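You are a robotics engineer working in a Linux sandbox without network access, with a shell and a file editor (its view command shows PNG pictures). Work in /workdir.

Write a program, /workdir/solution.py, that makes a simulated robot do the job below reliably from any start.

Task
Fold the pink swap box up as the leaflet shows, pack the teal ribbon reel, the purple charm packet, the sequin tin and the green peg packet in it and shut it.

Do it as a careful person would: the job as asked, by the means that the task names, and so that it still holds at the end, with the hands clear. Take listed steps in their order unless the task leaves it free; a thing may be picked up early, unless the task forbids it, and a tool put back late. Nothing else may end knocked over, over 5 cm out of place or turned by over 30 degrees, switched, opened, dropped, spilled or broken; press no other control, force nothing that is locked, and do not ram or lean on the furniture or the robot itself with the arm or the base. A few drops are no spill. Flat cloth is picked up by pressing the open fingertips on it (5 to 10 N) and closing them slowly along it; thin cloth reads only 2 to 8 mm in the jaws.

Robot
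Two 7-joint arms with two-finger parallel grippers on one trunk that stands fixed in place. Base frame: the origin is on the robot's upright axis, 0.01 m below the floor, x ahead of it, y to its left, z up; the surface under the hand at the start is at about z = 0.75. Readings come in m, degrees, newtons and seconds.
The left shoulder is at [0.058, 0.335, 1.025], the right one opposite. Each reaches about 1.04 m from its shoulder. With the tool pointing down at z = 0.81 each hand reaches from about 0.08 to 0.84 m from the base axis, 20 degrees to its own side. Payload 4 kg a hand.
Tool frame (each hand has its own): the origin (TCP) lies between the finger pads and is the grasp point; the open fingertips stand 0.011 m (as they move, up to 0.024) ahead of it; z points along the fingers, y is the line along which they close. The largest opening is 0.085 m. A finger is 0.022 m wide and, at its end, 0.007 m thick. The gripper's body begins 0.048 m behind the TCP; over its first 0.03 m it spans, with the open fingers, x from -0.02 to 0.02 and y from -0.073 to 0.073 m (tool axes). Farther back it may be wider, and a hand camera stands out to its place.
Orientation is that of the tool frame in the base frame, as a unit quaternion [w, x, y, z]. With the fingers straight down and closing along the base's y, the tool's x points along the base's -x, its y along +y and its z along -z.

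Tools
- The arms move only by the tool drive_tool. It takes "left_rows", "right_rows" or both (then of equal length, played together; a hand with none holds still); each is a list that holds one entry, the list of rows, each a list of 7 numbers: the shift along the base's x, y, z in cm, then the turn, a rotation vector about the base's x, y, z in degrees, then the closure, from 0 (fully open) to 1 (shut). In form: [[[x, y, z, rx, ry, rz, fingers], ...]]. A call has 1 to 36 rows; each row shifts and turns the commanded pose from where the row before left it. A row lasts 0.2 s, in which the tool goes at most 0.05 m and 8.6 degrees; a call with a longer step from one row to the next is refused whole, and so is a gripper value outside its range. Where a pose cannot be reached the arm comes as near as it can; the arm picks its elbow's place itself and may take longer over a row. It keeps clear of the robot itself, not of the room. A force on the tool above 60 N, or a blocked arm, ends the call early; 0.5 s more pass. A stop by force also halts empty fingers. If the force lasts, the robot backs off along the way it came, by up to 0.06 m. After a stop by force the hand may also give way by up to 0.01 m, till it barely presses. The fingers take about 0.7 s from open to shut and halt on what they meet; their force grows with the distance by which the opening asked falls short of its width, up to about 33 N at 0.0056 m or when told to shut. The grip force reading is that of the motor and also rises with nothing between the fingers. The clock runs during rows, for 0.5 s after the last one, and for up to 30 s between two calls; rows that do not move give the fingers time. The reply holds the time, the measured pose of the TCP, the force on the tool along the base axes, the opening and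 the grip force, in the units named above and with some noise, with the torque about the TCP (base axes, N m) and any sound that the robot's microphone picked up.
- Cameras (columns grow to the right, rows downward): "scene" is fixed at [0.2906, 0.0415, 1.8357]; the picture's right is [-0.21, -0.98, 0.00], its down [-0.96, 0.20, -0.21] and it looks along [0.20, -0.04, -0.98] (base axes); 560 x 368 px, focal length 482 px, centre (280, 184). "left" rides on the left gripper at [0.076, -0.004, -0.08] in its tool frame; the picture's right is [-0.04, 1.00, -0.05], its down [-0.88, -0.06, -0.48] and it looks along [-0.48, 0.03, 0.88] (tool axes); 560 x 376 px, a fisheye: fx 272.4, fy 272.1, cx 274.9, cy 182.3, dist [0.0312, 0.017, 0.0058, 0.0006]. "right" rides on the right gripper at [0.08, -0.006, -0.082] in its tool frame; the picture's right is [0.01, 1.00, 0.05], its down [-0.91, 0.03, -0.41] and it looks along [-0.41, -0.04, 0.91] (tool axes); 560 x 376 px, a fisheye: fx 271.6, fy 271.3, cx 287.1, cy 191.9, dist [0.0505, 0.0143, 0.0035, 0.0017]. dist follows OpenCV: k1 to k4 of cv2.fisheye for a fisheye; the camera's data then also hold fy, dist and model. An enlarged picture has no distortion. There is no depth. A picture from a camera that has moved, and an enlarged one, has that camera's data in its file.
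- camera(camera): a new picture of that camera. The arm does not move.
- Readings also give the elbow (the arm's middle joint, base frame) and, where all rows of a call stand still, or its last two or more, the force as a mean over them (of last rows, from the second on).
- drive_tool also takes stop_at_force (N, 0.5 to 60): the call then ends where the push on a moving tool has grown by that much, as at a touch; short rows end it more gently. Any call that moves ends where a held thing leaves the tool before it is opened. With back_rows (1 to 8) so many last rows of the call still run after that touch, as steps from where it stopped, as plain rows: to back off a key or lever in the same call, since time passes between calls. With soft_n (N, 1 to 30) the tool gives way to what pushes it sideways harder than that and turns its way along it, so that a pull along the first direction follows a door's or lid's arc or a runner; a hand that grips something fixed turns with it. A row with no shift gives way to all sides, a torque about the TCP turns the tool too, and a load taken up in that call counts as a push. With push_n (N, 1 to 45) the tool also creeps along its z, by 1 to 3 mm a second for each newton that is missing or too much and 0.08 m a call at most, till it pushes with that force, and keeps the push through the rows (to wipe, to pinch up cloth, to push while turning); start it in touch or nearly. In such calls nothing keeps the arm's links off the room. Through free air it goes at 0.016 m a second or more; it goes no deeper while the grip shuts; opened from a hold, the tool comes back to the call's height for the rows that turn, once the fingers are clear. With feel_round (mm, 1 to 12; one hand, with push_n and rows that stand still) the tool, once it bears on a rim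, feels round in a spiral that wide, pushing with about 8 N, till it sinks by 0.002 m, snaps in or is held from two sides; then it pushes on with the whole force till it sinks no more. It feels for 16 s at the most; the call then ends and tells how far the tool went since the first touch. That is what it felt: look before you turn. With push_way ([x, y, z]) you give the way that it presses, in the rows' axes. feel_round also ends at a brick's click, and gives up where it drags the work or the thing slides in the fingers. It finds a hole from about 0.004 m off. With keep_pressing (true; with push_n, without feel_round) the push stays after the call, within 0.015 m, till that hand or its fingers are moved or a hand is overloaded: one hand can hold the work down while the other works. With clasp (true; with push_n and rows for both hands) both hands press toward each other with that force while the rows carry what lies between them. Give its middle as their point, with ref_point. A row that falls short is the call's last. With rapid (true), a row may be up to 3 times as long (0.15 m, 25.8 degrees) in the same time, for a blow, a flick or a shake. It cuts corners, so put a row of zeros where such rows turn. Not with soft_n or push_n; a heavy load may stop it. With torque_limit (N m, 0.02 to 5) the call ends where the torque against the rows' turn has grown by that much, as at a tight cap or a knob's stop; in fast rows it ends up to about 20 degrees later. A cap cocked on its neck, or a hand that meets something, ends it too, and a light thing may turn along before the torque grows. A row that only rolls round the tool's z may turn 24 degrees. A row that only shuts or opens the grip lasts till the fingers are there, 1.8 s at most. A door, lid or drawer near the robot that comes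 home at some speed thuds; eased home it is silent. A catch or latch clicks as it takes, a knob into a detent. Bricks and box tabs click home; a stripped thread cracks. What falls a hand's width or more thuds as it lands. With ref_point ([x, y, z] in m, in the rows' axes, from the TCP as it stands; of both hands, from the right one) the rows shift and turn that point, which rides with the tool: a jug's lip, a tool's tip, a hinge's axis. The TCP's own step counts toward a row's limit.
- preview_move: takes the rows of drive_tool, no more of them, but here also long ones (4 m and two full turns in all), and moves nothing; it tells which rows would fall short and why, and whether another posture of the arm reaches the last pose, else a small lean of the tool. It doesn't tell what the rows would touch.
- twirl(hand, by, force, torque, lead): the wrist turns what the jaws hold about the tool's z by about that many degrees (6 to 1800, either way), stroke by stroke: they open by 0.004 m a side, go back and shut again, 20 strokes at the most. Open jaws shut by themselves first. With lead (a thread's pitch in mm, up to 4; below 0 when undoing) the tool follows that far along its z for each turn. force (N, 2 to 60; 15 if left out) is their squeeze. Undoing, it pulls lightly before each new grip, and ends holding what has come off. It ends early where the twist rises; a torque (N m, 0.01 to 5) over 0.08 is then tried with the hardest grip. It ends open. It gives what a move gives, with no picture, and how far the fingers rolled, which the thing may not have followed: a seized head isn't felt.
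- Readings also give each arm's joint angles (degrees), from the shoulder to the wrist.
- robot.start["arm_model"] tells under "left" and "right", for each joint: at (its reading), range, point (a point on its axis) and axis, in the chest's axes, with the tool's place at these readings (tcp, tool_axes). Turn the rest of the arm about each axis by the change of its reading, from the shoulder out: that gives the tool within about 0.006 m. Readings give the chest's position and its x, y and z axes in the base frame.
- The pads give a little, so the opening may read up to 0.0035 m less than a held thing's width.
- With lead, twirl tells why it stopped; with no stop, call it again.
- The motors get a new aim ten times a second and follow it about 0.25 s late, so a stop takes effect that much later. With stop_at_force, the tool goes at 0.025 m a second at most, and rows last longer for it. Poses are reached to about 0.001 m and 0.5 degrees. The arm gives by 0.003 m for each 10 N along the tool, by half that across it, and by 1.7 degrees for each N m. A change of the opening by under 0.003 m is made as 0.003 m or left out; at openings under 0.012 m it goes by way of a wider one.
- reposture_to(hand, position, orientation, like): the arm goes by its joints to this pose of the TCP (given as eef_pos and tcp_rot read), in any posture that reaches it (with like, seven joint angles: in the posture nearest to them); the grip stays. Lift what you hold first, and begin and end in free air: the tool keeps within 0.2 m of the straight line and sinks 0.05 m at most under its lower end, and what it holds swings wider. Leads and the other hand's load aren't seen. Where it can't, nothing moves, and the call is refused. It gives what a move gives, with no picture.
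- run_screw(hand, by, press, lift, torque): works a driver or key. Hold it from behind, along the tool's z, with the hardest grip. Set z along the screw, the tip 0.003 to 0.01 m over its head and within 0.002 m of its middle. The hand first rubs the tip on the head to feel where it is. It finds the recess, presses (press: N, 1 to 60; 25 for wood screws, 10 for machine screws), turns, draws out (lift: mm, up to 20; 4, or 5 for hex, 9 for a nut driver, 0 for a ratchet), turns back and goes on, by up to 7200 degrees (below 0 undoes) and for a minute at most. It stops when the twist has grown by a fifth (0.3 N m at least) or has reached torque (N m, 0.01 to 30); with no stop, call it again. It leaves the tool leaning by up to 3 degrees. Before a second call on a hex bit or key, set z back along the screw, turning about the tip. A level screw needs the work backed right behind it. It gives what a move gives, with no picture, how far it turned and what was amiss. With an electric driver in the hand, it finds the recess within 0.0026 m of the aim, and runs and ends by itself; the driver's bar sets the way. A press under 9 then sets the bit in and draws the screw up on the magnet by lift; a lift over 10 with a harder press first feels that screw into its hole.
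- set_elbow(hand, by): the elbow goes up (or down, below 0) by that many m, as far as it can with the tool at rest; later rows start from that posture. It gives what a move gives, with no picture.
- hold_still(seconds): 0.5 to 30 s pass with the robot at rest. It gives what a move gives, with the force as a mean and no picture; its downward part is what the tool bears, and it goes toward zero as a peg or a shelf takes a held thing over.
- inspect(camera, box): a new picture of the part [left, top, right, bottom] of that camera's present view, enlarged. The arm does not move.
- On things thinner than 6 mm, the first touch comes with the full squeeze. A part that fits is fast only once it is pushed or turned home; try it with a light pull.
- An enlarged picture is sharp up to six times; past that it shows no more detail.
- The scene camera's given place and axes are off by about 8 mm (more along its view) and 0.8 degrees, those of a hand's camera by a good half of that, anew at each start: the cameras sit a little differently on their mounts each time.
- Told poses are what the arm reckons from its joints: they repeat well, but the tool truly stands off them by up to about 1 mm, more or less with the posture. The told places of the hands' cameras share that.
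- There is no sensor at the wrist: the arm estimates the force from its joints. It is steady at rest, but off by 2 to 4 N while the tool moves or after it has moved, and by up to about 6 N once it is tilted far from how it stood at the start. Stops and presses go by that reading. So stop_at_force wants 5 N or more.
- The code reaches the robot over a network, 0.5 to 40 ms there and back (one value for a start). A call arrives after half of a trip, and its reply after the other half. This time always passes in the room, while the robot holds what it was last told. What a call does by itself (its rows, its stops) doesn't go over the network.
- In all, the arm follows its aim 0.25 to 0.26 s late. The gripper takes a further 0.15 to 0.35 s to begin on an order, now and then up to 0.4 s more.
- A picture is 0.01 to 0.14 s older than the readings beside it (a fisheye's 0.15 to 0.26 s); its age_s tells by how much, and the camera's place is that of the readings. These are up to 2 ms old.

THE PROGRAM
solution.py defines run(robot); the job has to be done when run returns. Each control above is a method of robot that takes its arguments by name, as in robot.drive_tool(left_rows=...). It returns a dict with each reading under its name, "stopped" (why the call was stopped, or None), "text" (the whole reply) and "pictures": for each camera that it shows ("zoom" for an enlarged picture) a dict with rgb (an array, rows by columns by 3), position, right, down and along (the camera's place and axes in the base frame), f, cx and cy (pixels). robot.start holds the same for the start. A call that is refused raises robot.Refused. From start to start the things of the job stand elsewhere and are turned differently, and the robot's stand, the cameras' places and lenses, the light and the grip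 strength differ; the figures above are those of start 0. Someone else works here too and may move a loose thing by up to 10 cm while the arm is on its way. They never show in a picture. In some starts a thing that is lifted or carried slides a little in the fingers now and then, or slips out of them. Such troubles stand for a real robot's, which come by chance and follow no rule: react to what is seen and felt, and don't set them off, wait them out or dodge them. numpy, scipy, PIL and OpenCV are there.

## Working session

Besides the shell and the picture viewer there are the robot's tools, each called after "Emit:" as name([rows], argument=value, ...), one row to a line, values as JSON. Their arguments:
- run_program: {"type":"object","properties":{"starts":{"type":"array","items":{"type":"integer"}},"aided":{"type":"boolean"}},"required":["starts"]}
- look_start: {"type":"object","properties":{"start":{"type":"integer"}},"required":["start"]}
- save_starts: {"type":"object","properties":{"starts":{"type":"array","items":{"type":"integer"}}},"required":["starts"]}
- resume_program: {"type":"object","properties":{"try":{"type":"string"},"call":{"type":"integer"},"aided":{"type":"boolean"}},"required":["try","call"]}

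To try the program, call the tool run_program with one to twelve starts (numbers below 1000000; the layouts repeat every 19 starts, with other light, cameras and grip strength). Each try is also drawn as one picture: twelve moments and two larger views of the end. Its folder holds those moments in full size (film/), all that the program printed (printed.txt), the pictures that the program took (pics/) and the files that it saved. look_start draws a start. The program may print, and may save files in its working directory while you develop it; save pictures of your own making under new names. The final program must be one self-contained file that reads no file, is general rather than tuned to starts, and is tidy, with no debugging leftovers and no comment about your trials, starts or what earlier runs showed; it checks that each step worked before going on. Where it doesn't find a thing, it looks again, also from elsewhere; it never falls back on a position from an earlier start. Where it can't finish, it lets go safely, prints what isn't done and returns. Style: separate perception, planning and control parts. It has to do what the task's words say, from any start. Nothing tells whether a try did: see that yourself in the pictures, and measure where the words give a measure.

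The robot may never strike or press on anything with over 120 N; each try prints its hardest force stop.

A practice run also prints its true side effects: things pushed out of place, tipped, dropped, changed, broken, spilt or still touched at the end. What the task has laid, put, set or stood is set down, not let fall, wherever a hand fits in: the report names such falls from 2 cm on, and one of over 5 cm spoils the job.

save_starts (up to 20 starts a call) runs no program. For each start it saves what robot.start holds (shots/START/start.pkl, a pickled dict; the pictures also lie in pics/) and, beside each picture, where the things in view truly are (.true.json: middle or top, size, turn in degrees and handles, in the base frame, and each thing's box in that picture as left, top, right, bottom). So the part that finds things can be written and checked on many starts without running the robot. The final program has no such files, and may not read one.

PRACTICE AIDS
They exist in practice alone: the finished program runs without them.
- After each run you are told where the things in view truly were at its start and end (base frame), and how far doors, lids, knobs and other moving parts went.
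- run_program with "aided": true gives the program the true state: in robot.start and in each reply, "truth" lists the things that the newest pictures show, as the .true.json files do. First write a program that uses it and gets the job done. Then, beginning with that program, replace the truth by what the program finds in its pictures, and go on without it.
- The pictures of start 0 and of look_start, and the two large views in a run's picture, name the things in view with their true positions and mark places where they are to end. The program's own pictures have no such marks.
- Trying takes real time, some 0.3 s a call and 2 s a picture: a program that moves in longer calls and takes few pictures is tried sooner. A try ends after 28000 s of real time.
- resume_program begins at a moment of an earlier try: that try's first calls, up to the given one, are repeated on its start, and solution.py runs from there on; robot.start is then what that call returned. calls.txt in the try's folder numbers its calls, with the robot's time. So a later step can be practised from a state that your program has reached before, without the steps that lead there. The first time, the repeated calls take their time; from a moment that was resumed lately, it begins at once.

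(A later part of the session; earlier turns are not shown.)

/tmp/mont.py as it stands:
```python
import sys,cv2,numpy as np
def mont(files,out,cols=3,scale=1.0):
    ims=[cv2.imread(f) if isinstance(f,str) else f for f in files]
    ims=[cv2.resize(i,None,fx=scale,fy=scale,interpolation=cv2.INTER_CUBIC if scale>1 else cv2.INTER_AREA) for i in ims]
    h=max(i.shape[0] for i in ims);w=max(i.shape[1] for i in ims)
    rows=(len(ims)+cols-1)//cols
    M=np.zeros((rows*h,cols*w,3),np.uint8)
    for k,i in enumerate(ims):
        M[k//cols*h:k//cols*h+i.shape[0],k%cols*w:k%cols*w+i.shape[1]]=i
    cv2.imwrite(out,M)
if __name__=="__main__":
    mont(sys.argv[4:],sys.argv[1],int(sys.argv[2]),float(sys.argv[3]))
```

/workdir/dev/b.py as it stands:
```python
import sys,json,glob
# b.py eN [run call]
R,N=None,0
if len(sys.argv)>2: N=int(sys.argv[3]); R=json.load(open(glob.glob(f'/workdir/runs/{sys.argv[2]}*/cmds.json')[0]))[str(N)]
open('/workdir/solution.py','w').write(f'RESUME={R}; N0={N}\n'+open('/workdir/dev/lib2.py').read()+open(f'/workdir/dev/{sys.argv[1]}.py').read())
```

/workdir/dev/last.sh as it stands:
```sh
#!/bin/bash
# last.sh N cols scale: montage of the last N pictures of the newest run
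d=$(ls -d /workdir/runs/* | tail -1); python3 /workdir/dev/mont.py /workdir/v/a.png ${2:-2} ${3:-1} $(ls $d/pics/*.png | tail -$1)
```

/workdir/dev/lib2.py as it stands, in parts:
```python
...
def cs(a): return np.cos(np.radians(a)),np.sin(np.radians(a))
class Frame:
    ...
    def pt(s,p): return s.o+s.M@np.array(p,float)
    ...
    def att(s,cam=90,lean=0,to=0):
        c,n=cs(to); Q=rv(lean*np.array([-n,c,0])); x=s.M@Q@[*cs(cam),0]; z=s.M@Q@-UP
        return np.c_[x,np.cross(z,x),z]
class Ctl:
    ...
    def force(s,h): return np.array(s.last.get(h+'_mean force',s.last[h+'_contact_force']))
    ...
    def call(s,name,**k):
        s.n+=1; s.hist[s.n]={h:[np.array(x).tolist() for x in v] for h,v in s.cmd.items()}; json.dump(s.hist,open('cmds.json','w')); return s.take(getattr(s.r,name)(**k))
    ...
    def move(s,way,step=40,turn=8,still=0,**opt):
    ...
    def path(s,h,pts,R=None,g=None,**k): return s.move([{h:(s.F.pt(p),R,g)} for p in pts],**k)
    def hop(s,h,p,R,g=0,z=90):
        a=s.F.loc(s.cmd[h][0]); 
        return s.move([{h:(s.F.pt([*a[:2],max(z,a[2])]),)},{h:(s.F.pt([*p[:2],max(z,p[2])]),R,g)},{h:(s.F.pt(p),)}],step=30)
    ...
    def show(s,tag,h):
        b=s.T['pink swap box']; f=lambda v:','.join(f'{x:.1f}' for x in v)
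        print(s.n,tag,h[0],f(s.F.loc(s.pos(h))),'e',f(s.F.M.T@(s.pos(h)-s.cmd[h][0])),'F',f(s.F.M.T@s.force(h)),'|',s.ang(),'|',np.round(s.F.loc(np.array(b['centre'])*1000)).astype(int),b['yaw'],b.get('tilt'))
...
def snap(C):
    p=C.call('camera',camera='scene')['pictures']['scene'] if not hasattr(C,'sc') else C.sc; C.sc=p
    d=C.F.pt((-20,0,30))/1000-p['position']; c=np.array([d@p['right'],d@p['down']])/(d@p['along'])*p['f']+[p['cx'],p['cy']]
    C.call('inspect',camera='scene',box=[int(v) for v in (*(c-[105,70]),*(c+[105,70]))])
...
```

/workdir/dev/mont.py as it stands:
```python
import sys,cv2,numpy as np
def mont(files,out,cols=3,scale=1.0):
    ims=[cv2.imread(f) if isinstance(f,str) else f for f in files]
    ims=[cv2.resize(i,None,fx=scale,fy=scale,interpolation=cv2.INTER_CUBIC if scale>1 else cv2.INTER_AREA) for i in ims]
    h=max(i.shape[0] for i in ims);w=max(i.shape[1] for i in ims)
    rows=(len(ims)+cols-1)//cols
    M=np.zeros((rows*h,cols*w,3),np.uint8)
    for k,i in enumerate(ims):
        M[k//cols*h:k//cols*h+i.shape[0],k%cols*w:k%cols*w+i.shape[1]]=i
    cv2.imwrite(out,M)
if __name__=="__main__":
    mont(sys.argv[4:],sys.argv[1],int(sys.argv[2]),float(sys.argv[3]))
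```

Emit:
resume_program(try="033_start0", call=154, aided=true)

```text
start 0: the program ran to its end; ended at 458 s after 25 calls; force stops 0; side effects: swap box flap is still touched; swap box roll is still touched; picture: runs/035_start0/film.png
truly, at the start (base frame, m): pink swap box middle [0.48, 0.058, 0.751], turned -176.0 degrees; teal ribbon reel middle [0.595, 0.382, 0.759], turned 146.0 degrees; pink swap box inside top [0.48, 0.057, 0.753], turned -176.0 degrees; purple charm packet middle [0.643, -0.376, 0.759], turned -118.0 degrees; sequin tin middle [0.426, 0.412, 0.76], turned 52.0 degrees; green peg packet middle [0.497, -0.311, 0.758], turned 176.0 degrees; pink swap box wall top middle [0.471, 0.196, 0.751], turned to -0.0 degrees (shut 90.0, open 0.0); pink swap box inner wall middle [0.47, 0.223, 0.751], turned to 0.0 degrees (shut 90.0, open 0.0); pink swap box front wall middle [0.473, 0.169, 0.751], turned to -0.0 degrees (shut 90.0, open 0.0); pink swap box left front ear middle [0.578, 0.177, 0.751], turned to -0.0 degrees (shut 90.0, open 0.0); pink swap box right front ear middle [0.368, 0.164, 0.751], turned to -0.0 degrees (shut 90.0, open 0.0); pink swap box right lid wing middle [0.398, -0.167, 0.751], turned to 0.0 degrees (shut 90.0, open 0.0); pink swap box lid middle [0.493, -0.158, 0.751], turned to 0.0 degrees (shut 90.0, open 0.0); pink swap box left side middle [0.585, 0.065, 0.751], turned to 0.0 degrees (shut 90.0, open 0.0); pink swap box lid flap middle [0.5, -0.258, 0.751], turned to 0.0 degrees (shut 90.0, open 0.0); pink swap box right back ear middle [0.382, -0.058, 0.751], turned to 0.0 degrees (shut 90.0, open 0.0)
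truly, at the end (base frame, m): pink swap box middle [0.474, 0.107, 0.751], turned -176.0 degrees; teal ribbon reel middle [0.595, 0.382, 0.759], turned 146.0 degrees; pink swap box inside top [0.474, 0.105, 0.753], turned -176.0 degrees; purple charm packet middle [0.643, -0.376, 0.759], turned -118.0 degrees; sequin tin middle [0.426, 0.412, 0.76], turned 52.0 degrees; green peg packet middle [0.451, -0.498, 0.758], turned 168.0 degrees; pink swap box lid flap middle [0.483, -0.018, 0.965], turned to 0.0 degrees (shut 90.0, open 0.0); pink swap box inner wall middle [0.467, 0.186, 0.775], turned to 84.8 degrees (shut 90.0, open 0.0); pink swap box wall top middle [0.467, 0.189, 0.799], turned to 94.3 degrees (shut 90.0, open 0.0); pink swap box front wall middle [0.467, 0.193, 0.776], turned to 90.4 degrees (shut 90.0, open 0.0); pink swap box left side middle [0.555, 0.113, 0.776], turned to 89.8 degrees (shut 90.0, open 0.0); pink swap box right side middle [0.392, 0.1, 0.776], turned to 89.8 degrees (shut 90.0, open 0.0); pink swap box left front ear middle [0.519, 0.193, 0.776], turned to 90.4 degrees (shut 90.0, open 0.0); pink swap box left back ear middle [0.535, 0.026, 0.775], turned to 85.9 degrees (shut 90.0, open 0.0); pink swap box right back ear middle [0.426, 0.018, 0.775], turned to 85.9 degrees (shut 90.0, open 0.0); pink swap box back wall middle [0.482, 0.002, 0.767], turned to 40.9 degrees (shut 90.0, open 0.0)
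truly, parts that move: pink swap box wall top turns from 90 (shut) to 0 (open) degrees: -0 at the start, -0 to 94.3 on the way, 94.3 at the end; pink swap box inner wall turns from 90 (shut) to 0 (open) degrees: 0 at the start, 0 to 95.8 on the way, 84.8 at the end; pink swap box front wall turns from 90 (shut) to 0 (open) degrees: -0 at the start, -0 to 90.5 on the way, 90.4 at the end; pink swap box left front ear turns from 90 (shut) to 0 (open) degrees: -0 at the start, -0 to 90.6 on the way, 90.4 at the end; pink swap box right front ear turns from 90 (shut) to 0 (open) degrees: -0 at the start, -0 to -0 on the way, -0 at the end; pink swap box right lid wing turns from 90 (shut) to 0 (open) degrees: 0 at the start, 0 to 153.3 on the way, 91.4 at the end; pink swap box lid turns from 90 (shut) to 0 (open) degrees: 0 at the start, 0 to 74.8 on the way, 47.1 at the end; pink swap box left side turns from 90 (shut) to 0 (open) degrees: 0 at the start, 0 to 89.8 on the way, 89.8 at the end
155 behind l -112.0,102.4,157.0 e 1.0,-1.5,-1.0 F 0.9,-0.4,-2.9 | bwall=39 lbear=84 lside=89 lid=51 rbear=85 rlwing=73 rside=89 wtop=83 | [44 -1  2] -176.0 0
[77.1, 29.5, 3.0, 108.9, 57.1, 48.9, -121.0]
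156 w l -86.7,105.7,156.8 e 0.3,-1.4,-1.2 F 0.3,-1.5,-3.6 |  | [44 -1  2] -176.0 0
156 B 2.9 r -81.9,-2.4,183.1 e 2.1,-2.4,-2.9 F 0.0,-0.7,0.4 |  | [44 -1  2] -176.0 0
157 w l -57.7,91.5,157.4 e 0.6,-0.9,-0.6 F 0.8,1.2,-4.2 | rlwing=78 | [44 -2  2] -176.0 0
157 B 2.9 r -81.8,-2.8,183.3 e 2.2,-2.8,-2.7 F -0.1,-1.6,0.1 |  | [44 -2  2] -176.0 0
158 w l -62.9,55.1,155.8 e 3.4,1.7,-2.2 F 3.1,3.7,-3.8 | bwall=38 lid=52 rbear=84 rlwing=151 | [42 -5  3] -176.0 1
158 B 2.9 r -84.1,-5.5,183.5 e -0.1,-5.5,-2.5 F -2.3,-5.7,0.3 |  | [42 -5  3] -176.0 1
160 rest l 60.7,138.7,156.9 e 0.7,-1.3,-1.1 F 1.0,-1.2,-3.8 | bwall=39 iwall=96 lid=51 rbear=85 rlwing=92 | [44 -1  2] -176.0 0
163 regrip r -82.0,2.4,183.4 e 2.0,-2.6,-2.6 F 2.6,-1.9,-0.8 | bwall=40 lbear=85 lid=49 | [43  5  1] -176.0 0
164 behind l -117.0,-105.4,157.2 e 1.0,-1.5,-0.8 F 0.6,0.6,-1.1 | lside=89 | [43  5  1] -176.0 0
[11.8, 52.0, -41.4, 59.4, 22.2, 67.3, -48.5]
165 w l -93.1,-110.2,157.8 e -0.5,-1.1,-0.2 F -3.7,2.8,-1.5 | llwing=6 | [47  8  1] -174.0 0
165 B 3.2 r -80.1,2.8,183.5 e 3.9,-2.2,-2.5 F 5.1,-2.9,0.1 |  | [47  8  1] -174.0 0
166 w l -60.0,-102.5,157.7 e -0.6,-4.2,-0.3 F -3.1,-3.3,-3.3 | bwall=39 lbear=84 llwing=48 lflap=2 | [51 16  2] -172.0 0
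166 B 3.5 r -77.3,7.2,183.3 e 6.7,2.2,-2.7 F 5.8,3.5,-0.8 |  | [51 16  2] -172.0 0
167 w l -59.1,-62.3,156.4 e 5.3,-8.4,-1.6 F 4.2,-6.8,-2.4 | llwing=136 lid=50 lflap=1 rlwing=91 wtop=83 | [45 12  2] -175.0 0
167 B 2.9 r -82.5,7.1,183.1 e 1.5,2.1,-2.9 F 0.0,5.8,0.7 |  | [45 12  2] -175.0 0
169 rest l 60.5,-141.7,155.9 e 0.5,-1.7,-2.1 F -0.3,1.4,-1.4 | lfear=90 llwing=84 | [44  5  2] -175.0 0
174 pin l 0.9,-3.2,7.3 e 0.3,-8.0,19.3 F -0.3,1.5,40.4 | fwall=90 iwall=85 lbear=86 lfear=91 lside=90 lid=49 rside=90 wtop=94 | [0 0 1] -176.0 0
177 regrip r -126.2,-2.0,210.0 e 2.2,-2.0,-2.0 F 0.8,-0.8,-0.1 | bwall=41 lfear=90 rbear=86 | [0 0 1] -176.0 0
```

```bash
cd /workdir && cat >> dev/lib2.py <<'EOF'
def tf(C):
    b=C.T['pink swap box']; c=np.array(b['centre'])*1000; C.F=Frame([c[0],c[1],749.7],b['yaw']-90); return C.F
EOF
cat > dev/e17.py <<'EOF'
def run(robot):
    C=Ctl(robot); F=C.F=Frame([474,107,749.7],94.3); A,B=F.A,F.B; h=B
    def hold(b,l,L,G=0,depth=25):
        p=np.array([-86.7,1.6])+sum(r*np.array([-cs(a)[0],cs(a)[1]]) for r,a in((47.8,b),(163,b+l),(39-depth,90-L)))
        return {h:(F.pt((p[0],0,p[1])),F.att(270,L,180),G)}
    C.move([hold(41-6*t,49-31*t,-50*t) for t in np.linspace(0,1,9)[1:]],step=12); C.call('hold_still',seconds=8); C.show('flap',h)
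    C.move([hold(40,30,-30)],step=12); C.move([hold(40,30,-30,30)],still=2);  C.move([hold(40,30,-30,30,-20)],step=12); C.show('free',h)
    C.hop(B,(-300,0,120),F.att(270,55,180),z=270); C.show('free',h); snap(C)
    C.path(A,[(0,0,80)],step=10); C.hop(A,(100,0,36),F.att(270,45,0),z=80); C.show('A stop',A)
    def onlid(b,t,s,L,G=0):
        p=np.array([-86.7,1.6])+sum(r*np.array([-cs(a)[0],cs(a)[1]]) for r,a in((47.8,b),(s,t),(1.5,t-90)))
        c,n=cs(L); k=np.interp(G,[0,25,51,70,85],[0,1,3.5,8,13]); y=G/2+6.5*np.clip((180-L-t)/10,-1,1)
        return {B:(F.pt((p[0]-y*c-k*n,0,p[1]-y*n+k*c)),F.att(270,L,180),G)}
    C.move([onlid(35,50,60,62)],step=20); C.show('behind',h)
    for b,t,L in[(50,75,55),(70,90,50),(88,100,50),(90,115,48),(90,130,45),(90,140,40),(90,150,35),(90,160,28)]:
        C.move([onlid(b,t,60,L)],step=6); C.show('push',h)
    snap(C)
    C.move([onlid(90,160,60,28,G) for G in np.linspace(0,66,12)]); C.show('spread',h)
    snap(C); C.call('camera',camera=A); C.call('camera',camera=B)
EOF
tail -1 runs/035_start0/calls.txt; python3 dev/b.py e17 035 179
```

```text
179 458.1 s camera
```

Emit:
resume_program(try="035_start0", call=179, aided=true)

```text
start 0: the program ran to its end; ended at 499 s after 24 calls; force stops 1, the hardest at 69 N; side effects: swap box front is still touched; swap box lid is still touched; picture: runs/036_start0/film.png
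truly, at the start (base frame, m): pink swap box middle [0.48, 0.058, 0.751], turned -176.0 degrees; teal ribbon reel middle [0.595, 0.382, 0.759], turned 146.0 degrees; pink swap box inside top [0.48, 0.057, 0.753], turned -176.0 degrees; purple charm packet middle [0.643, -0.376, 0.759], turned -118.0 degrees; sequin tin middle [0.426, 0.412, 0.76], turned 52.0 degrees; green peg packet middle [0.497, -0.311, 0.758], turned 176.0 degrees; pink swap box wall top middle [0.471, 0.196, 0.751], turned to -0.0 degrees (shut 90.0, open 0.0); pink swap box inner wall middle [0.47, 0.223, 0.751], turned to 0.0 degrees (shut 90.0, open 0.0); pink swap box front wall middle [0.473, 0.169, 0.751], turned to -0.0 degrees (shut 90.0, open 0.0); pink swap box left front ear middle [0.578, 0.177, 0.751], turned to -0.0 degrees (shut 90.0, open 0.0); pink swap box right front ear middle [0.368, 0.164, 0.751], turned to -0.0 degrees (shut 90.0, open 0.0); pink swap box right lid wing middle [0.398, -0.167, 0.751], turned to 0.0 degrees (shut 90.0, open 0.0); pink swap box lid middle [0.493, -0.158, 0.751], turned to 0.0 degrees (shut 90.0, open 0.0); pink swap box left side middle [0.585, 0.065, 0.751], turned to 0.0 degrees (shut 90.0, open 0.0); pink swap box lid flap middle [0.5, -0.258, 0.751], turned to 0.0 degrees (shut 90.0, open 0.0); pink swap box right back ear middle [0.382, -0.058, 0.751], turned to 0.0 degrees (shut 90.0, open 0.0)
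truly, at the end (base frame, m): pink swap box middle [0.472, 0.134, 0.753], turned -177.0 degrees; teal ribbon reel middle [0.595, 0.382, 0.759], turned 146.0 degrees; pink swap box inside top [0.472, 0.132, 0.754], turned -177.0 degrees; purple charm packet middle [0.643, -0.376, 0.759], turned -118.0 degrees; sequin tin middle [0.426, 0.412, 0.76], turned 52.0 degrees; green peg packet middle [0.451, -0.498, 0.758], turned 168.0 degrees; pink swap box wall top middle [0.467, 0.217, 0.799], turned to 90.8 degrees (shut 90.0, open 0.0); pink swap box front wall middle [0.467, 0.22, 0.776], turned to 90.5 degrees (shut 90.0, open 0.0); pink swap box inner wall middle [0.468, 0.213, 0.776], turned to 88.3 degrees (shut 90.0, open 0.0); pink swap box lid middle [0.475, 0.073, 0.866], turned to 56.9 degrees (shut 90.0, open 0.0); pink swap box back wall middle [0.477, 0.038, 0.776], turned to 65.5 degrees (shut 90.0, open 0.0); pink swap box left back ear middle [0.531, 0.053, 0.778], turned to 87.7 degrees (shut 90.0, open 0.0); pink swap box right back ear middle [0.421, 0.047, 0.778], turned to 87.9 degrees (shut 90.0, open 0.0); pink swap box left lid wing middle [0.554, 0.094, 0.859], turned to 79.4 degrees (shut 90.0, open 0.0); pink swap box right lid wing middle [0.397, 0.086, 0.859], turned to 91.4 degrees (shut 90.0, open 0.0); pink swap box left side middle [0.553, 0.138, 0.777], turned to 89.3 degrees (shut 90.0, open 0.0)
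truly, parts that move: pink swap box wall top turns from 90 (shut) to 0 (open) degrees: -0 at the start, -0 to 94.7 on the way, 90.8 at the end; pink swap box inner wall turns from 90 (shut) to 0 (open) degrees: 0 at the start, 0 to 95.7 on the way, 88.3 at the end; pink swap box front wall turns from 90 (shut) to 0 (open) degrees: -0 at the start, -0 to 90.6 on the way, 90.5 at the end; pink swap box left front ear turns from 90 (shut) to 0 (open) degrees: -0 at the start, -0 to 90.9 on the way, 90.8 at the end; pink swap box right front ear turns from 90 (shut) to 0 (open) degrees: -0 at the start, -0 to -0 on the way, -0 at the end; pink swap box right lid wing turns from 90 (shut) to 0 (open) degrees: 0 at the start, 0 to 153.3 on the way, 91.4 at the end; pink swap box lid turns from 90 (shut) to 0 (open) degrees: 0 at the start, 0 to 61 on the way, 56.9 at the end; pink swap box left side turns from 90 (shut) to 0 (open) degrees: 0 at the start, 0 to 89.8 on the way, 89.3 at the end
181 flap r -211.3,-2.1,165.7 e 2.0,-2.1,-2.5 F 0.5,-1.7,0.6 | fwall=90 iwall=85 lbear=83 lfear=90 llwing=84 lside=90 lid=34 lflap=82 rside=90 wtop=94 | [-1  1  1] -176.0 0
184 free r -147.8,-1.8,233.7 e 1.8,-1.8,-2.9 F -0.1,0.5,-0.4 | bwall=28 lbear=84 lflap=46 rbear=84 wtop=95 | [-1  1  1] -176.0 0
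185 free r -298.7,-1.7,116.8 e 1.3,-1.7,-3.2 F 2.6,-4.9,-0.1 | iwall=84 | [-1  1  1] -176.0 0
189 A stop l 100.6,-1.3,34.7 e 0.6,-1.3,-1.3 F -0.8,0.5,-0.7 | fwall=89 llwing=84 lid=40 rlwing=91 | [1 4 1] -176.0 0
190 behind r -166.6,-2.1,65.4 e 2.0,-2.1,-2.8 F 1.6,-4.7,0.6 | bwall=28 lbear=84 | [1 4 1] -176.0 0
191 push r -136.2,-3.3,87.8 e 2.0,-3.3,-2.6 F 1.8,-4.0,-0.8 | bwall=33 lbear=85 lid=44 | [9 3 1] -176.0 0
192 push r -106.5,-2.1,98.3 e 2.2,-2.1,-3.2 F 2.4,-3.3,0.3 | bwall=48 lbear=86 lid=50 | [9 4 1] -176.0 0
193 push r -81.6,-1.9,100.3 e 2.0,-1.9,-3.4 F 1.0,-4.9,0.5 | bwall=56 lbear=87 lid=57 rbear=87 | [9 4 1] -176.0 0
194 push r -68.9,-3.4,97.9 e -1.8,-3.4,-1.7 F -5.1,-3.7,5.0 | bwall=59 fwall=90 iwall=85 lfear=91 lid=61 rbear=88 wtop=94 | [13  3  1] -176.0 0
195 push r -61.7,-6.9,98.2 e -10.1,-6.9,4.1 F -19.2,-1.6,15.5 | bwall=60 fwall=91 lbear=88 llwing=83 lid=60 | [18  1  1] -175.0 0
196 push r -56.3,-8.9,98.4 e -14.6,-8.9,9.3 F -27.8,-0.6,25.4 | bwall=62 llwing=82 | [22 -1  1] -175.0 0
197 push r -52.1,-10.3,98.2 e -19.3,-10.3,15.6 F -36.5,3.0,35.4 | bwall=63 iwall=86 llwing=81 lid=59 wtop=93 | [25 -2  1] -175.0 0
   > stops so far: 1, the hardest at 69 N
   > stopped in row 2 (right hand): the force on the tool passed its limit at 69 N (the readings are from after the stop); the commanded pose is now the me
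198 push r -52.6,-12.1,98.4 e 0.0,0.0,0.0 F -1.8,-3.8,2.5 | fwall=90 iwall=88 llwing=80 lid=58 lflap=46 wtop=91 | [27 -3  1] -175.0 0
   > stops so far: 1, the hardest at 69 N
200 spread r -58.7,-0.5,64.8 e 0.0,-0.5,0.3 F -3.5,-3.1,1.4 | bwall=66 llwing=79 lid=57 rbear=88 | [27  0  3] -177.0 1
```

```bash
cd /workdir && bash dev/last.sh 4 2 1; ls runs/036_start0/pics
```

```text
226_right.json
226_right.png
234_scene.json
234_scene.png
235_zoom.json
235_zoom.png
247_zoom.json
247_zoom.png
249_zoom.json
249_zoom.png
250_left.json
250_left.png
251_right.json
251_right.png
```

View /workdir/v/a.png

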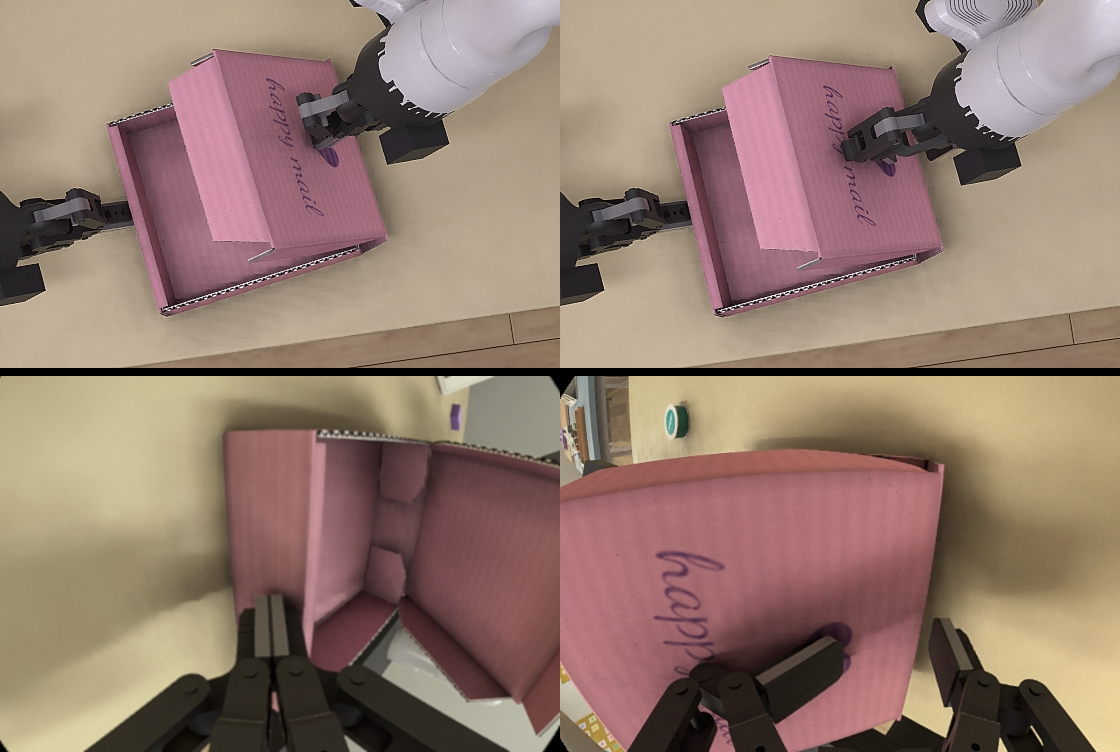

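```bash
cd /workdir && cat > dev/e18.py <<'EOF'
def palm(C,lean,press=0,d=28):
    c,n=cs(lean); k=13-press
    return {C.F.B:(C.F.pt((-88.2-k*c-d*n,0,50+k*n-d*c)),C.F.att(270,lean,0),0)}
def run(robot):
    C=Ctl(robot); F=tf(C); A,B=F.A,F.B; h=B
    C.path(A,[(92,0,34)],step=5)
    C.path(B,[(-190,0,50),(-145,0,26)],R=F.att(270,52,180),step=20); C.show('behind',h)
    for p in[(-125,0,29),(-108,0,33),(-95,0,35),(-87,0,35)]:
        C.path(B,[p],step=6); C.show('push',h)
    C.move([palm(C,L,4,np.interp(L,[-30,0],[15,28])) for L in(-10,0)],step=6); C.show('palm',h)
    for L in(8,16,24,32):
        C.move([palm(C,L,4)],step=6); C.show('palm',h)
        if np.linalg.norm(C.force(B))>25: break
    snap(C); C.call('camera',camera=A); C.call('camera',camera=B)
EOF
python3 dev/b.py e18 036 189
```

```text
(no output)
```

Emit:
resume_program(try="036_start0", call=189, aided=true)

```text
start 0: the program ran to its end; ended at 496 s after 15 calls; force stops 0; side effects: swap box front is still touched; swap box lid is still touched; swap box flap is still touched; picture: runs/037_start0/film.png
truly, at the start (base frame, m): pink swap box middle [0.48, 0.058, 0.751], turned -176.0 degrees; teal ribbon reel middle [0.595, 0.382, 0.759], turned 146.0 degrees; pink swap box inside top [0.48, 0.057, 0.753], turned -176.0 degrees; purple charm packet middle [0.643, -0.376, 0.759], turned -118.0 degrees; sequin tin middle [0.426, 0.412, 0.76], turned 52.0 degrees; green peg packet middle [0.497, -0.311, 0.758], turned 176.0 degrees; pink swap box wall top middle [0.471, 0.196, 0.751], turned to -0.0 degrees (shut 90.0, open 0.0); pink swap box inner wall middle [0.47, 0.223, 0.751], turned to 0.0 degrees (shut 90.0, open 0.0); pink swap box front wall middle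 [0.473, 0.169, 0.751], turned to -0.0 degrees (shut 90.0, open 0.0); pink swap box left front ear middle [0.578, 0.177, 0.751], turned to -0.0 degrees (shut 90.0, open 0.0); pink swap box right front ear middle [0.368, 0.164, 0.751], turned to -0.0 degrees (shut 90.0, open 0.0); pink swap box right lid wing middle [0.398, -0.167, 0.751], turned to 0.0 degrees (shut 90.0, open 0.0); pink swap box lid middle [0.493, -0.158, 0.751], turned to 0.0 degrees (shut 90.0, open 0.0); pink swap box left side middle [0.585, 0.065, 0.751], turned to 0.0 degrees (shut 90.0, open 0.0); pink swap box lid flap middle [0.5, -0.258, 0.751], turned to 0.0 degrees (shut 90.0, open 0.0); pink swap box right back ear middle [0.382, -0.058, 0.751], turned to 0.0 degrees (shut 90.0, open 0.0)
truly, at the end (base frame, m): pink swap box middle [0.47, 0.112, 0.751], turned -176.0 degrees; teal ribbon reel middle [0.595, 0.382, 0.759], turned 146.0 degrees; pink swap box inside top [0.47, 0.11, 0.753], turned -176.0 degrees; purple charm packet middle [0.643, -0.376, 0.759], turned -118.0 degrees; sequin tin middle [0.426, 0.412, 0.76], turned 52.0 degrees; green peg packet middle [0.451, -0.498, 0.758], turned 168.0 degrees; pink swap box wall top middle [0.464, 0.195, 0.799], turned to 93.8 degrees (shut 90.0, open 0.0); pink swap box front wall middle [0.464, 0.198, 0.776], turned to 89.5 degrees (shut 90.0, open 0.0); pink swap box back wall middle [0.477, 0.026, 0.776], turned to 90.5 degrees (shut 90.0, open 0.0); pink swap box inner wall middle [0.464, 0.191, 0.775], turned to 85.3 degrees (shut 90.0, open 0.0); pink swap box lid flap middle [0.464, 0.197, 0.848], turned to 43.2 degrees (shut 90.0, open 0.0); pink swap box left back ear middle [0.531, 0.033, 0.775], turned to 90.0 degrees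 (shut 90.0, open 0.0); pink swap box right back ear middle [0.422, 0.025, 0.775], turned to 90.0 degrees (shut 90.0, open 0.0); pink swap box lid middle [0.471, 0.103, 0.827], turned to 69.4 degrees (shut 90.0, open 0.0); pink swap box left lid wing middle [0.548, 0.118, 0.811], turned to 87.6 degrees (shut 90.0, open 0.0); pink swap box right lid wing middle [0.394, 0.106, 0.811], turned to 91.4 degrees (shut 90.0, open 0.0)
truly, parts that move: pink swap box wall top turns from 90 (shut) to 0 (open) degrees: -0 at the start, -0 to 94.7 on the way, 93.8 at the end; pink swap box inner wall turns from 90 (shut) to 0 (open) degrees: 0 at the start, 0 to 85.3 on the way, 85.3 at the end; pink swap box front wall turns from 90 (shut) to 0 (open) degrees: -0 at the start, -0 to 90.5 on the way, 89.5 at the end; pink swap box left front ear turns from 90 (shut) to 0 (open) degrees: -0 at the start, -0 to 90.6 on the way, 89.6 at the end; pink swap box right front ear turns from 90 (shut) to 0 (open) degrees: -0 at the start, -0 to -0 on the way, -0 at the end; pink swap box right lid wing turns from 90 (shut) to 0 (open) degrees: 0 at the start, 0 to 91.4 on the way, 91.4 at the end; pink swap box lid turns from 90 (shut) to 0 (open) degrees: 0 at the start, 0 to 69.4 on the way, 69.4 at the end; pink swap box left side turns from 90 (shut) to 0 (open) degrees: 0 at the start, 0 to 89.8 on the way, 89.8 at the end
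191 behind r -143.1,-2.0,23.0 e 1.9,-2.0,-3.0 F 2.9,-4.4,-0.4 | bwall=28 fwall=89 iwall=84 lbear=84 lfear=90 llwing=84 lid=40 rbear=84 rlwing=91 wtop=95 | [0 0 1] -176.0 0
192 push r -123.2,-3.3,26.8 e 1.8,-3.3,-2.2 F 0.1,-3.4,-0.2 | bwall=44 fwall=90 lbear=86 lid=42 rbear=86 | [2 0 1] -176.0 0
193 push r -107.2,-3.3,32.8 e 0.8,-3.3,-0.2 F -2.1,-2.8,6.5 | bwall=64 lbear=88 rbear=88 | [3 0 1] -176.0 0
194 push r -93.5,-2.7,31.8 e 1.5,-2.7,-3.2 F 0.9,-4.2,0.0 | bwall=82 lbear=89 lid=44 rbear=89 | [2 0 1] -176.0 0
195 push r -87.1,-3.4,32.1 e -0.1,-3.4,-2.9 F -1.7,-3.9,-0.2 | bwall=90 lbear=90 llwing=86 lflap=46 rbear=90 | [3 0 1] -176.0 0
196 palm r -96.9,-3.0,20.5 e 0.3,-3.0,-1.5 F -4.9,0.2,2.8 | iwall=85 lfear=91 lid=45 wtop=94 | [4 0 1] -176.0 0
197 palm r -101.1,-3.4,22.3 e -0.1,-3.4,-1.2 F -5.2,0.5,5.0 | llwing=88 lid=53 | [4 0 1] -176.0 0
198 palm r -104.3,-3.5,25.2 e 0.3,-3.5,-0.4 F -4.4,0.6,3.2 | lfear=90 lid=61 | [4 0 1] -176.0 0
199 palm r -107.5,-3.2,28.5 e 0.3,-3.2,0.5 F -4.8,0.7,6.9 | lid=69 | [4 0 1] -176.0 0
200 palm r -110.8,-3.9,34.3 e -0.2,-3.9,3.2 F -6.0,2.7,11.2 | lflap=43 | [4 0 1] -176.0 0
```

```bash
cd /workdir && bash dev/last.sh 3 3 0.8
```

```text
(no output)
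```

View /workdir/v/a.png

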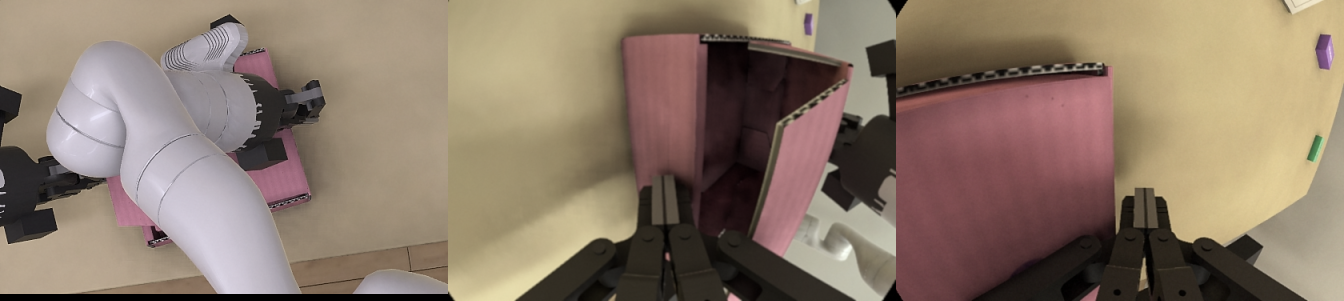

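```bash
cd /workdir && python3 - <<'EOF'
s=open('/workdir/dev/e18.py').read()
s=s[:s.index('def run')]+'''def run(robot):
    C=Ctl(robot); F=tf(C); A,B=F.A,F.B; h=A
    C.path(A,[(135,0,36)],step=10); C.path(A,[(135,0,62)],R=F.att(270,12,0),step=10); C.show('out',B)
    def P(f):
        L,d,y=[np.interp(f,[46,111],v) for v in([12,35],[20,4],[11,10])]; c,n=cs(L)
        return {A:(F.pt((66.5+39*cs(69+f)[1]+y*c-d*n,0,107.8+39*cs(69+f)[0]-y*n-d*c)),F.att(270,L,0),0)}
    for fs in[(46,),(55,65),(75,85),(95,105,111)]:
        C.move([P(f) for f in fs],step=6); C.show('tuck',A)
    for L in(30,35):
        C.move([{**palm(C,L,1),A:(F.pt((73+(L-24)*.6,0,59)),)}],step=6); C.show('palm',B)
    C.call('camera',camera=A)
    C.path(A,[(110,0,64)],step=8); C.show('A off',A)
    C.move([palm(C,L,-2) for L in(20,0,-20)]); C.path(B,[(-140,0,60)]); C.show('B off',B)
    C.path(A,[(110,0,110),(62,0,110)],R=F.att(270,10,0)); C.path(A,[(62,0,70)],step=8); C.show('press',A)
    for z in(55,50,45):
        C.path(A,[(64,0,z)],step=5); C.show('press',A)
    C.path(A,[(64,0,80),(200,0,100)],step=15); C.call('hold_still',seconds=10); C.show('end',A)
    snap(C); C.call('camera',camera=A)
'''
open('/workdir/dev/e19.py','w').write(s)
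EOF
python3 dev/b.py e19 037 199
```

```text
(no output)
```

Emit:
resume_program(try="037_start0", call=199, aided=true)

```text
start 0: the program ran to its end; ended at 529 s after 22 calls; force stops 0; side effects: none; picture: runs/038_start0/film.png
truly, at the start (base frame, m): pink swap box middle [0.48, 0.058, 0.751], turned -176.0 degrees; teal ribbon reel middle [0.595, 0.382, 0.759], turned 146.0 degrees; pink swap box inside top [0.48, 0.057, 0.753], turned -176.0 degrees; purple charm packet middle [0.643, -0.376, 0.759], turned -118.0 degrees; sequin tin middle [0.426, 0.412, 0.76], turned 52.0 degrees; green peg packet middle [0.497, -0.311, 0.758], turned 176.0 degrees; pink swap box wall top middle [0.471, 0.196, 0.751], turned to -0.0 degrees (shut 90.0, open 0.0); pink swap box inner wall middle [0.47, 0.223, 0.751], turned to 0.0 degrees (shut 90.0, open 0.0); pink swap box front wall middle [0.473, 0.169, 0.751], turned to -0.0 degrees (shut 90.0, open 0.0); pink swap box left front ear middle [0.578, 0.177, 0.751], turned to -0.0 degrees (shut 90.0, open 0.0); pink swap box right front ear middle [0.368, 0.164, 0.751], turned to -0.0 degrees (shut 90.0, open 0.0); pink swap box right lid wing middle [0.398, -0.167, 0.751], turned to 0.0 degrees (shut 90.0, open 0.0); pink swap box lid middle [0.493, -0.158, 0.751], turned to 0.0 degrees (shut 90.0, open 0.0); pink swap box left side middle [0.585, 0.065, 0.751], turned to 0.0 degrees (shut 90.0, open 0.0); pink swap box lid flap middle [0.5, -0.258, 0.751], turned to 0.0 degrees (shut 90.0, open 0.0); pink swap box right back ear middle [0.382, -0.058, 0.751], turned to 0.0 degrees (shut 90.0, open 0.0)
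truly, at the end (base frame, m): pink swap box middle [0.469, 0.14, 0.751], turned -176.0 degrees; teal ribbon reel middle [0.595, 0.382, 0.759], turned 146.0 degrees; pink swap box inside top [0.469, 0.138, 0.753], turned -176.0 degrees; purple charm packet middle [0.643, -0.376, 0.759], turned -118.0 degrees; sequin tin middle [0.426, 0.412, 0.76], turned 52.0 degrees; green peg packet middle [0.451, -0.498, 0.758], turned 168.0 degrees; pink swap box lid middle [0.477, 0.033, 0.869], turned to 46.6 degrees (shut 90.0, open 0.0); pink swap box back wall middle [0.477, 0.038, 0.77], turned to 50.4 degrees (shut 90.0, open 0.0); pink swap box left back ear middle [0.53, 0.06, 0.775], turned to 86.8 degrees (shut 90.0, open 0.0); pink swap box right back ear middle [0.421, 0.051, 0.775], turned to 86.8 degrees (shut 90.0, open 0.0); pink swap box wall top middle [0.462, 0.223, 0.799], turned to 93.8 degrees (shut 90.0, open 0.0); pink swap box right lid wing middle [0.399, 0.046, 0.87], turned to 91.3 degrees (shut 90.0, open 0.0); pink swap box left lid wing middle [0.555, 0.058, 0.87], turned to 83.9 degrees (shut 90.0, open 0.0); pink swap box front wall middle [0.462, 0.226, 0.776], turned to 89.4 degrees (shut 90.0, open 0.0); pink swap box inner wall middle [0.463, 0.219, 0.775], turned to 85.3 degrees (shut 90.0, open 0.0); pink swap box lid flap middle [0.475, 0.057, 0.963], turned to 41.1 degrees (shut 90.0, open 0.0)
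truly, parts that move: pink swap box wall top turns from 90 (shut) to 0 (open) degrees: -0 at the start, -0 to 94.7 on the way, 93.8 at the end; pink swap box inner wall turns from 90 (shut) to 0 (open) degrees: 0 at the start, 0 to 85.3 on the way, 85.3 at the end; pink swap box front wall turns from 90 (shut) to 0 (open) degrees: -0 at the start, -0 to 90.5 on the way, 89.4 at the end; pink swap box left front ear turns from 90 (shut) to 0 (open) degrees: -0 at the start, -0 to 90.6 on the way, 89.6 at the end; pink swap box right front ear turns from 90 (shut) to 0 (open) degrees: -0 at the start, -0 to -0 on the way, -0 at the end; pink swap box right lid wing turns from 90 (shut) to 0 (open) degrees: 0 at the start, 0 to 91.4 on the way, 91.3 at the end; pink swap box lid turns from 90 (shut) to 0 (open) degrees: 0 at the start, 0 to 74.6 on the way, 46.6 at the end; pink swap box left side turns from 90 (shut) to 0 (open) degrees: 0 at the start, 0 to 89.8 on the way, 89.7 at the end
201 out r -109.8,-3.5,28.1 e 2.0,-3.7,0.0 F -1.9,-0.4,5.1 | bwall=90 fwall=89 iwall=85 lbear=90 lfear=90 llwing=88 lid=70 lflap=46 rbear=90 wtop=94 | [2 0 1] -175.0 0
202 tuck l 109.8,-1.5,68.2 e 1.4,-1.5,-1.2 F 3.1,-0.9,-3.3 | lid=68 lflap=53 | [2 0 1] -175.0 0
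203 tuck l 100.6,-1.8,62.0 e 0.8,-1.8,-0.7 F 3.5,2.1,-2.3 | lid=67 lflap=67 | [2 0 1] -176.0 0
204 tuck l 89.5,-1.8,57.2 e 1.1,-1.8,-1.7 F 2.6,-0.1,0.8 | lflap=82 | [2 0 1] -176.0 0
205 tuck l 73.1,-2.0,58.6 e 0.7,-2.0,-1.2 F 2.7,0.8,-2.2 | lid=64 lflap=100 | [2 0 1] -176.0 0
206 palm r -110.3,-4.0,34.9 e 2.3,-4.0,3.1 F -6.1,2.7,9.9 | lid=65 lflap=98 | [5 0 1] -175.0 0
207 palm r -110.7,-4.9,40.7 e 3.4,-4.9,6.8 F -9.4,3.0,17.5 | lflap=94 | [7 0 1] -175.0 0
209 A off l 111.0,-1.6,61.5 e 1.0,-1.6,-2.5 F 3.4,1.5,-4.9 | bwall=88 lbear=89 lid=75 lflap=38 rbear=89 | [7 0 1] -175.0 0
211 B off r -138.7,-3.3,57.4 e 1.3,-3.3,-2.6 F 1.0,-1.8,-0.5 | bwall=50 lbear=87 llwing=84 lid=47 rbear=87 rlwing=91 | [28 -1  1] -176.0 0
213 press l 62.6,-2.3,68.6 e 0.6,-2.3,-1.4 F -0.4,-0.6,-1.6 | lside=90 rside=90 | [28 -1  1] -176.0 0
214 press l 64.7,-2.0,52.6 e 0.7,-2.0,-2.4 F 0.7,-0.3,-2.6 |  | [28 -1  1] -176.0 0
215 press l 64.2,-2.5,48.2 e 0.2,-2.5,-1.8 F 1.0,-0.8,0.3 |  | [28 -1  1] -176.0 0
216 press l 64.6,-2.0,43.0 e 0.6,-2.0,-2.0 F 1.0,-1.6,-3.0 |  | [28 -1  1] -176.0 0
218 end l 200.6,-2.2,98.5 e 0.6,-2.2,-1.5 F 0.5,2.0,-1.4 | llwing=84 rlwing=91 | [28 -1  1] -176.0 0
```

```bash
cd /workdir
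python3 - <<'EOF'
s=open('/workdir/dev/e18.py').read()
s=s[:s.index('def run')].replace('d=28','d=16')+'''def run(robot):
    C=Ctl(robot); F=tf(C); A,B=F.A,F.B; h=A
    C.move([palm(C,L,2) for L in(-30,-15,0,10,20)],step=6); C.show('palm',B)
    C.move([palm(C,L,2) for L in(27,34)],step=6); C.show('palm',B)
    C.path(A,[(135,0,36),(135,0,110)],step=15); C.show('out',B); C.call('camera',camera=A)
    def P(f,phi=68,L=45,h=21,x=0):
        c,n=cs(L); k,m=cs(phi+f)
        return {A:(F.pt((-86.7+163*cs(phi)[1]+h*m+1.5+6.5*c+x*n,0,49.4+163*cs(phi)[0]+h*k-6.5*n+x*c)),F.att(270,L,0),0)}
    C.move([P(50,x=15)],step=10); C.show('near',A)
    for fs in[(55,65),(75,85),(95,105),(115,122)]:
        C.move([P(f) for f in fs],step=6); C.show('tuck',A)
    for phi in(73,78):
        C.move([{**palm(C,phi-34,3),**P(120,phi)}],step=6); C.show('palm',B); C.show('A',A)
    C.move([palm(C,47,4)],step=6); C.show('palm',B)
    C.call('camera',camera=A)
    C.path(A,[(110,0,60)],step=8); C.show('A off',A)
    C.move([palm(C,L,-2) for L in(30,15,0,-20)]); C.path(B,[(-140,0,60)]); C.show('B off',B)
    C.path(A,[(110,0,110),(62,0,110)],R=F.att(270,10,0)); C.path(A,[(62,0,70)],step=8); C.show('press',A)
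    for z in(55,50,45):
        C.path(A,[(64,0,z)],step=5); C.show('press',A)
    C.path(A,[(64,0,80),(200,0,100)],step=15); C.call('hold_still',seconds=10); C.show('end',A)
    snap(C); C.call('camera',camera=A)
'''
open('/workdir/dev/e20.py','w').write(s)
EOF
python3 dev/b.py e20 037 195
```

```text
(no output)
```

Emit:
resume_program(try="037_start0", call=195, aided=true)

```text
start 0: the program ran to its end; ended at 531 s after 26 calls; force stops 0; side effects: none; picture: runs/039_start0/film.png
truly, at the start (base frame, m): pink swap box middle [0.48, 0.058, 0.751], turned -176.0 degrees; teal ribbon reel middle [0.595, 0.382, 0.759], turned 146.0 degrees; pink swap box inside top [0.48, 0.057, 0.753], turned -176.0 degrees; purple charm packet middle [0.643, -0.376, 0.759], turned -118.0 degrees; sequin tin middle [0.426, 0.412, 0.76], turned 52.0 degrees; green peg packet middle [0.497, -0.311, 0.758], turned 176.0 degrees; pink swap box wall top middle [0.471, 0.196, 0.751], turned to -0.0 degrees (shut 90.0, open 0.0); pink swap box inner wall middle [0.47, 0.223, 0.751], turned to 0.0 degrees (shut 90.0, open 0.0); pink swap box front wall middle [0.473, 0.169, 0.751], turned to -0.0 degrees (shut 90.0, open 0.0); pink swap box left front ear middle [0.578, 0.177, 0.751], turned to -0.0 degrees (shut 90.0, open 0.0); pink swap box right front ear middle [0.368, 0.164, 0.751], turned to -0.0 degrees (shut 90.0, open 0.0); pink swap box right lid wing middle [0.398, -0.167, 0.751], turned to 0.0 degrees (shut 90.0, open 0.0); pink swap box lid middle [0.493, -0.158, 0.751], turned to 0.0 degrees (shut 90.0, open 0.0); pink swap box left side middle [0.585, 0.065, 0.751], turned to 0.0 degrees (shut 90.0, open 0.0); pink swap box lid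 flap middle [0.5, -0.258, 0.751], turned to 0.0 degrees (shut 90.0, open 0.0); pink swap box right back ear middle [0.382, -0.058, 0.751], turned to 0.0 degrees (shut 90.0, open 0.0)
truly, at the end (base frame, m): pink swap box middle [0.469, 0.138, 0.751], turned -176.0 degrees; teal ribbon reel middle [0.595, 0.382, 0.759], turned 146.0 degrees; pink swap box inside top [0.469, 0.136, 0.753], turned -176.0 degrees; purple charm packet middle [0.643, -0.376, 0.759], turned -118.0 degrees; sequin tin middle [0.426, 0.412, 0.76], turned 52.0 degrees; green peg packet middle [0.451, -0.498, 0.758], turned 168.0 degrees; pink swap box lid middle [0.476, 0.035, 0.868], turned to 51.2 degrees (shut 90.0, open 0.0); pink swap box back wall middle [0.476, 0.036, 0.77], turned to 49.0 degrees (shut 90.0, open 0.0); pink swap box left back ear middle [0.529, 0.057, 0.775], turned to 86.7 degrees (shut 90.0, open 0.0); pink swap box right back ear middle [0.42, 0.049, 0.775], turned to 86.7 degrees (shut 90.0, open 0.0); pink swap box wall top middle [0.462, 0.221, 0.799], turned to 93.8 degrees (shut 90.0, open 0.0); pink swap box left lid wing middle [0.553, 0.059, 0.868], turned to 84.0 degrees (shut 90.0, open 0.0); pink swap box right lid wing middle [0.398, 0.048, 0.868], turned to 90.8 degrees (shut 90.0, open 0.0); pink swap box front wall middle [0.462, 0.225, 0.776], turned to 89.4 degrees (shut 90.0, open 0.0); pink swap box inner wall middle [0.463, 0.217, 0.775], turned to 85.3 degrees (shut 90.0, open 0.0); pink swap box lid flap middle [0.475, 0.053, 0.967], turned to 1.4 degrees (shut 90.0, open 0.0)
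truly, parts that move: pink swap box wall top turns from 90 (shut) to 0 (open) degrees: -0 at the start, -0 to 94.7 on the way, 93.8 at the end; pink swap box inner wall turns from 90 (shut) to 0 (open) degrees: 0 at the start, 0 to 85.3 on the way, 85.3 at the end; pink swap box front wall turns from 90 (shut) to 0 (open) degrees: -0 at the start, -0 to 90.5 on the way, 89.4 at the end; pink swap box left front ear turns from 90 (shut) to 0 (open) degrees: -0 at the start, -0 to 90.6 on the way, 89.6 at the end; pink swap box right front ear turns from 90 (shut) to 0 (open) degrees: -0 at the start, -0 to -0 on the way, -0 at the end; pink swap box right lid wing turns from 90 (shut) to 0 (open) degrees: 0 at the start, 0 to 91.4 on the way, 90.8 at the end; pink swap box lid turns from 90 (shut) to 0 (open) degrees: 0 at the start, 0 to 93 on the way, 51.2 at the end; pink swap box left side turns from 90 (shut) to 0 (open) degrees: 0 at the start, 0 to 89.8 on the way, 89.7 at the end
196 palm r -105.0,-3.0,37.0 e -1.0,-3.0,-1.7 F -6.4,-0.7,1.9 | bwall=90 fwall=90 iwall=85 lbear=90 lfear=91 llwing=88 lid=56 lflap=46 rbear=90 wtop=94 | [2 0 1] -176.0 0
197 palm r -106.6,-3.5,43.1 e -0.3,-3.5,0.2 F -5.4,0.2,5.0 | lfear=90 lid=69 lflap=45 | [1 0 1] -176.0 0
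198 out r -104.2,-3.1,41.0 e 2.0,-3.1,-1.9 F -1.2,0.8,2.9 | fwall=89 lid=70 rlwing=91 | [5 1 1] -176.0 0
200 near l 100.8,-1.2,105.3 e 1.1,-1.2,-1.3 F 2.0,2.2,-2.2 |  | [5 1 1] -176.0 0
201 tuck l 87.2,-1.6,90.4 e 1.3,-1.6,-1.1 F 1.1,0.2,-2.1 | lid=73 lflap=49 | [5 1 1] -176.0 0
202 tuck l 81.4,-1.5,85.7 e 1.4,-1.5,-1.4 F 2.8,2.5,-0.8 | lid=77 lflap=48 | [5 1 1] -176.0 0
203 tuck l 74.4,-1.5,83.5 e 1.3,-1.5,-1.5 F -0.2,1.9,-2.0 | lid=79 lflap=47 | [6 1 1] -176.0 0
204 tuck l 68.5,-1.6,83.8 e 1.6,-1.6,-1.3 F -0.5,2.2,-0.5 |  | [6 1 1] -176.0 0
205 palm r -104.5,-3.3,41.4 e 1.6,-3.3,-2.5 F -1.3,1.8,3.3 | lid=84 | [7 1 1] -176.0 0
205 A l 71.2,-1.5,70.6 e 0.7,-1.5,-1.3 F 0.9,0.1,-1.0 |  | [7 1 1] -176.0 0
206 palm r -105.0,-3.0,43.2 e 1.6,-3.0,-2.2 F -1.7,1.8,3.3 | lid=87 lflap=22 | [7 1 1] -176.0 0
206 A l 73.0,-1.9,60.0 e 0.6,-1.9,1.3 F -0.3,1.8,6.3 |  | [7 1 1] -176.0 0
207 palm r -104.9,-3.0,44.6 e 1.1,-3.0,-1.1 F -2.6,1.7,6.1 | lflap=21 | [7 1 1] -176.0 0
209 A off l 110.3,-1.8,60.1 e 0.3,-1.8,0.1 F -1.3,2.1,2.2 | lfear=90 lflap=22 | [44  0  2] -175.0 0
211 B off r -137.7,-2.9,57.0 e 2.3,-2.9,-3.0 F 1.0,-2.3,-0.6 | lside=90 rlwing=91 | [44  0  1] -175.0 0
213 press l 63.2,-2.0,69.3 e 1.2,-2.0,-0.7 F 0.7,0.6,-1.8 | bwall=87 lid=86 lflap=36 | [26 -1  1] -176.0 0
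214 press l 65.1,-2.3,56.3 e 1.1,-2.3,1.3 F 2.0,1.2,3.4 | bwall=88 lid=90 lflap=20 | [25 -1  1] -176.0 0
215 press l 64.1,-2.4,52.7 e 0.1,-2.4,2.7 F 0.7,1.7,6.7 | bwall=87 lid=92 lflap=-3 | [25 -1  1] -176.0 0
216 press l 64.4,-2.4,50.1 e 0.4,-2.4,5.1 F 0.4,4.1,14.0 | lid=93 lflap=-31 | [25 -1  1] -176.0 0
218 end l 201.1,-2.7,99.3 e 1.1,-2.7,-0.7 F 1.0,-0.3,-2.6 | bwall=49 lbear=87 llwing=84 lid=51 rbear=87 | [27 -1  1] -176.0 0
```

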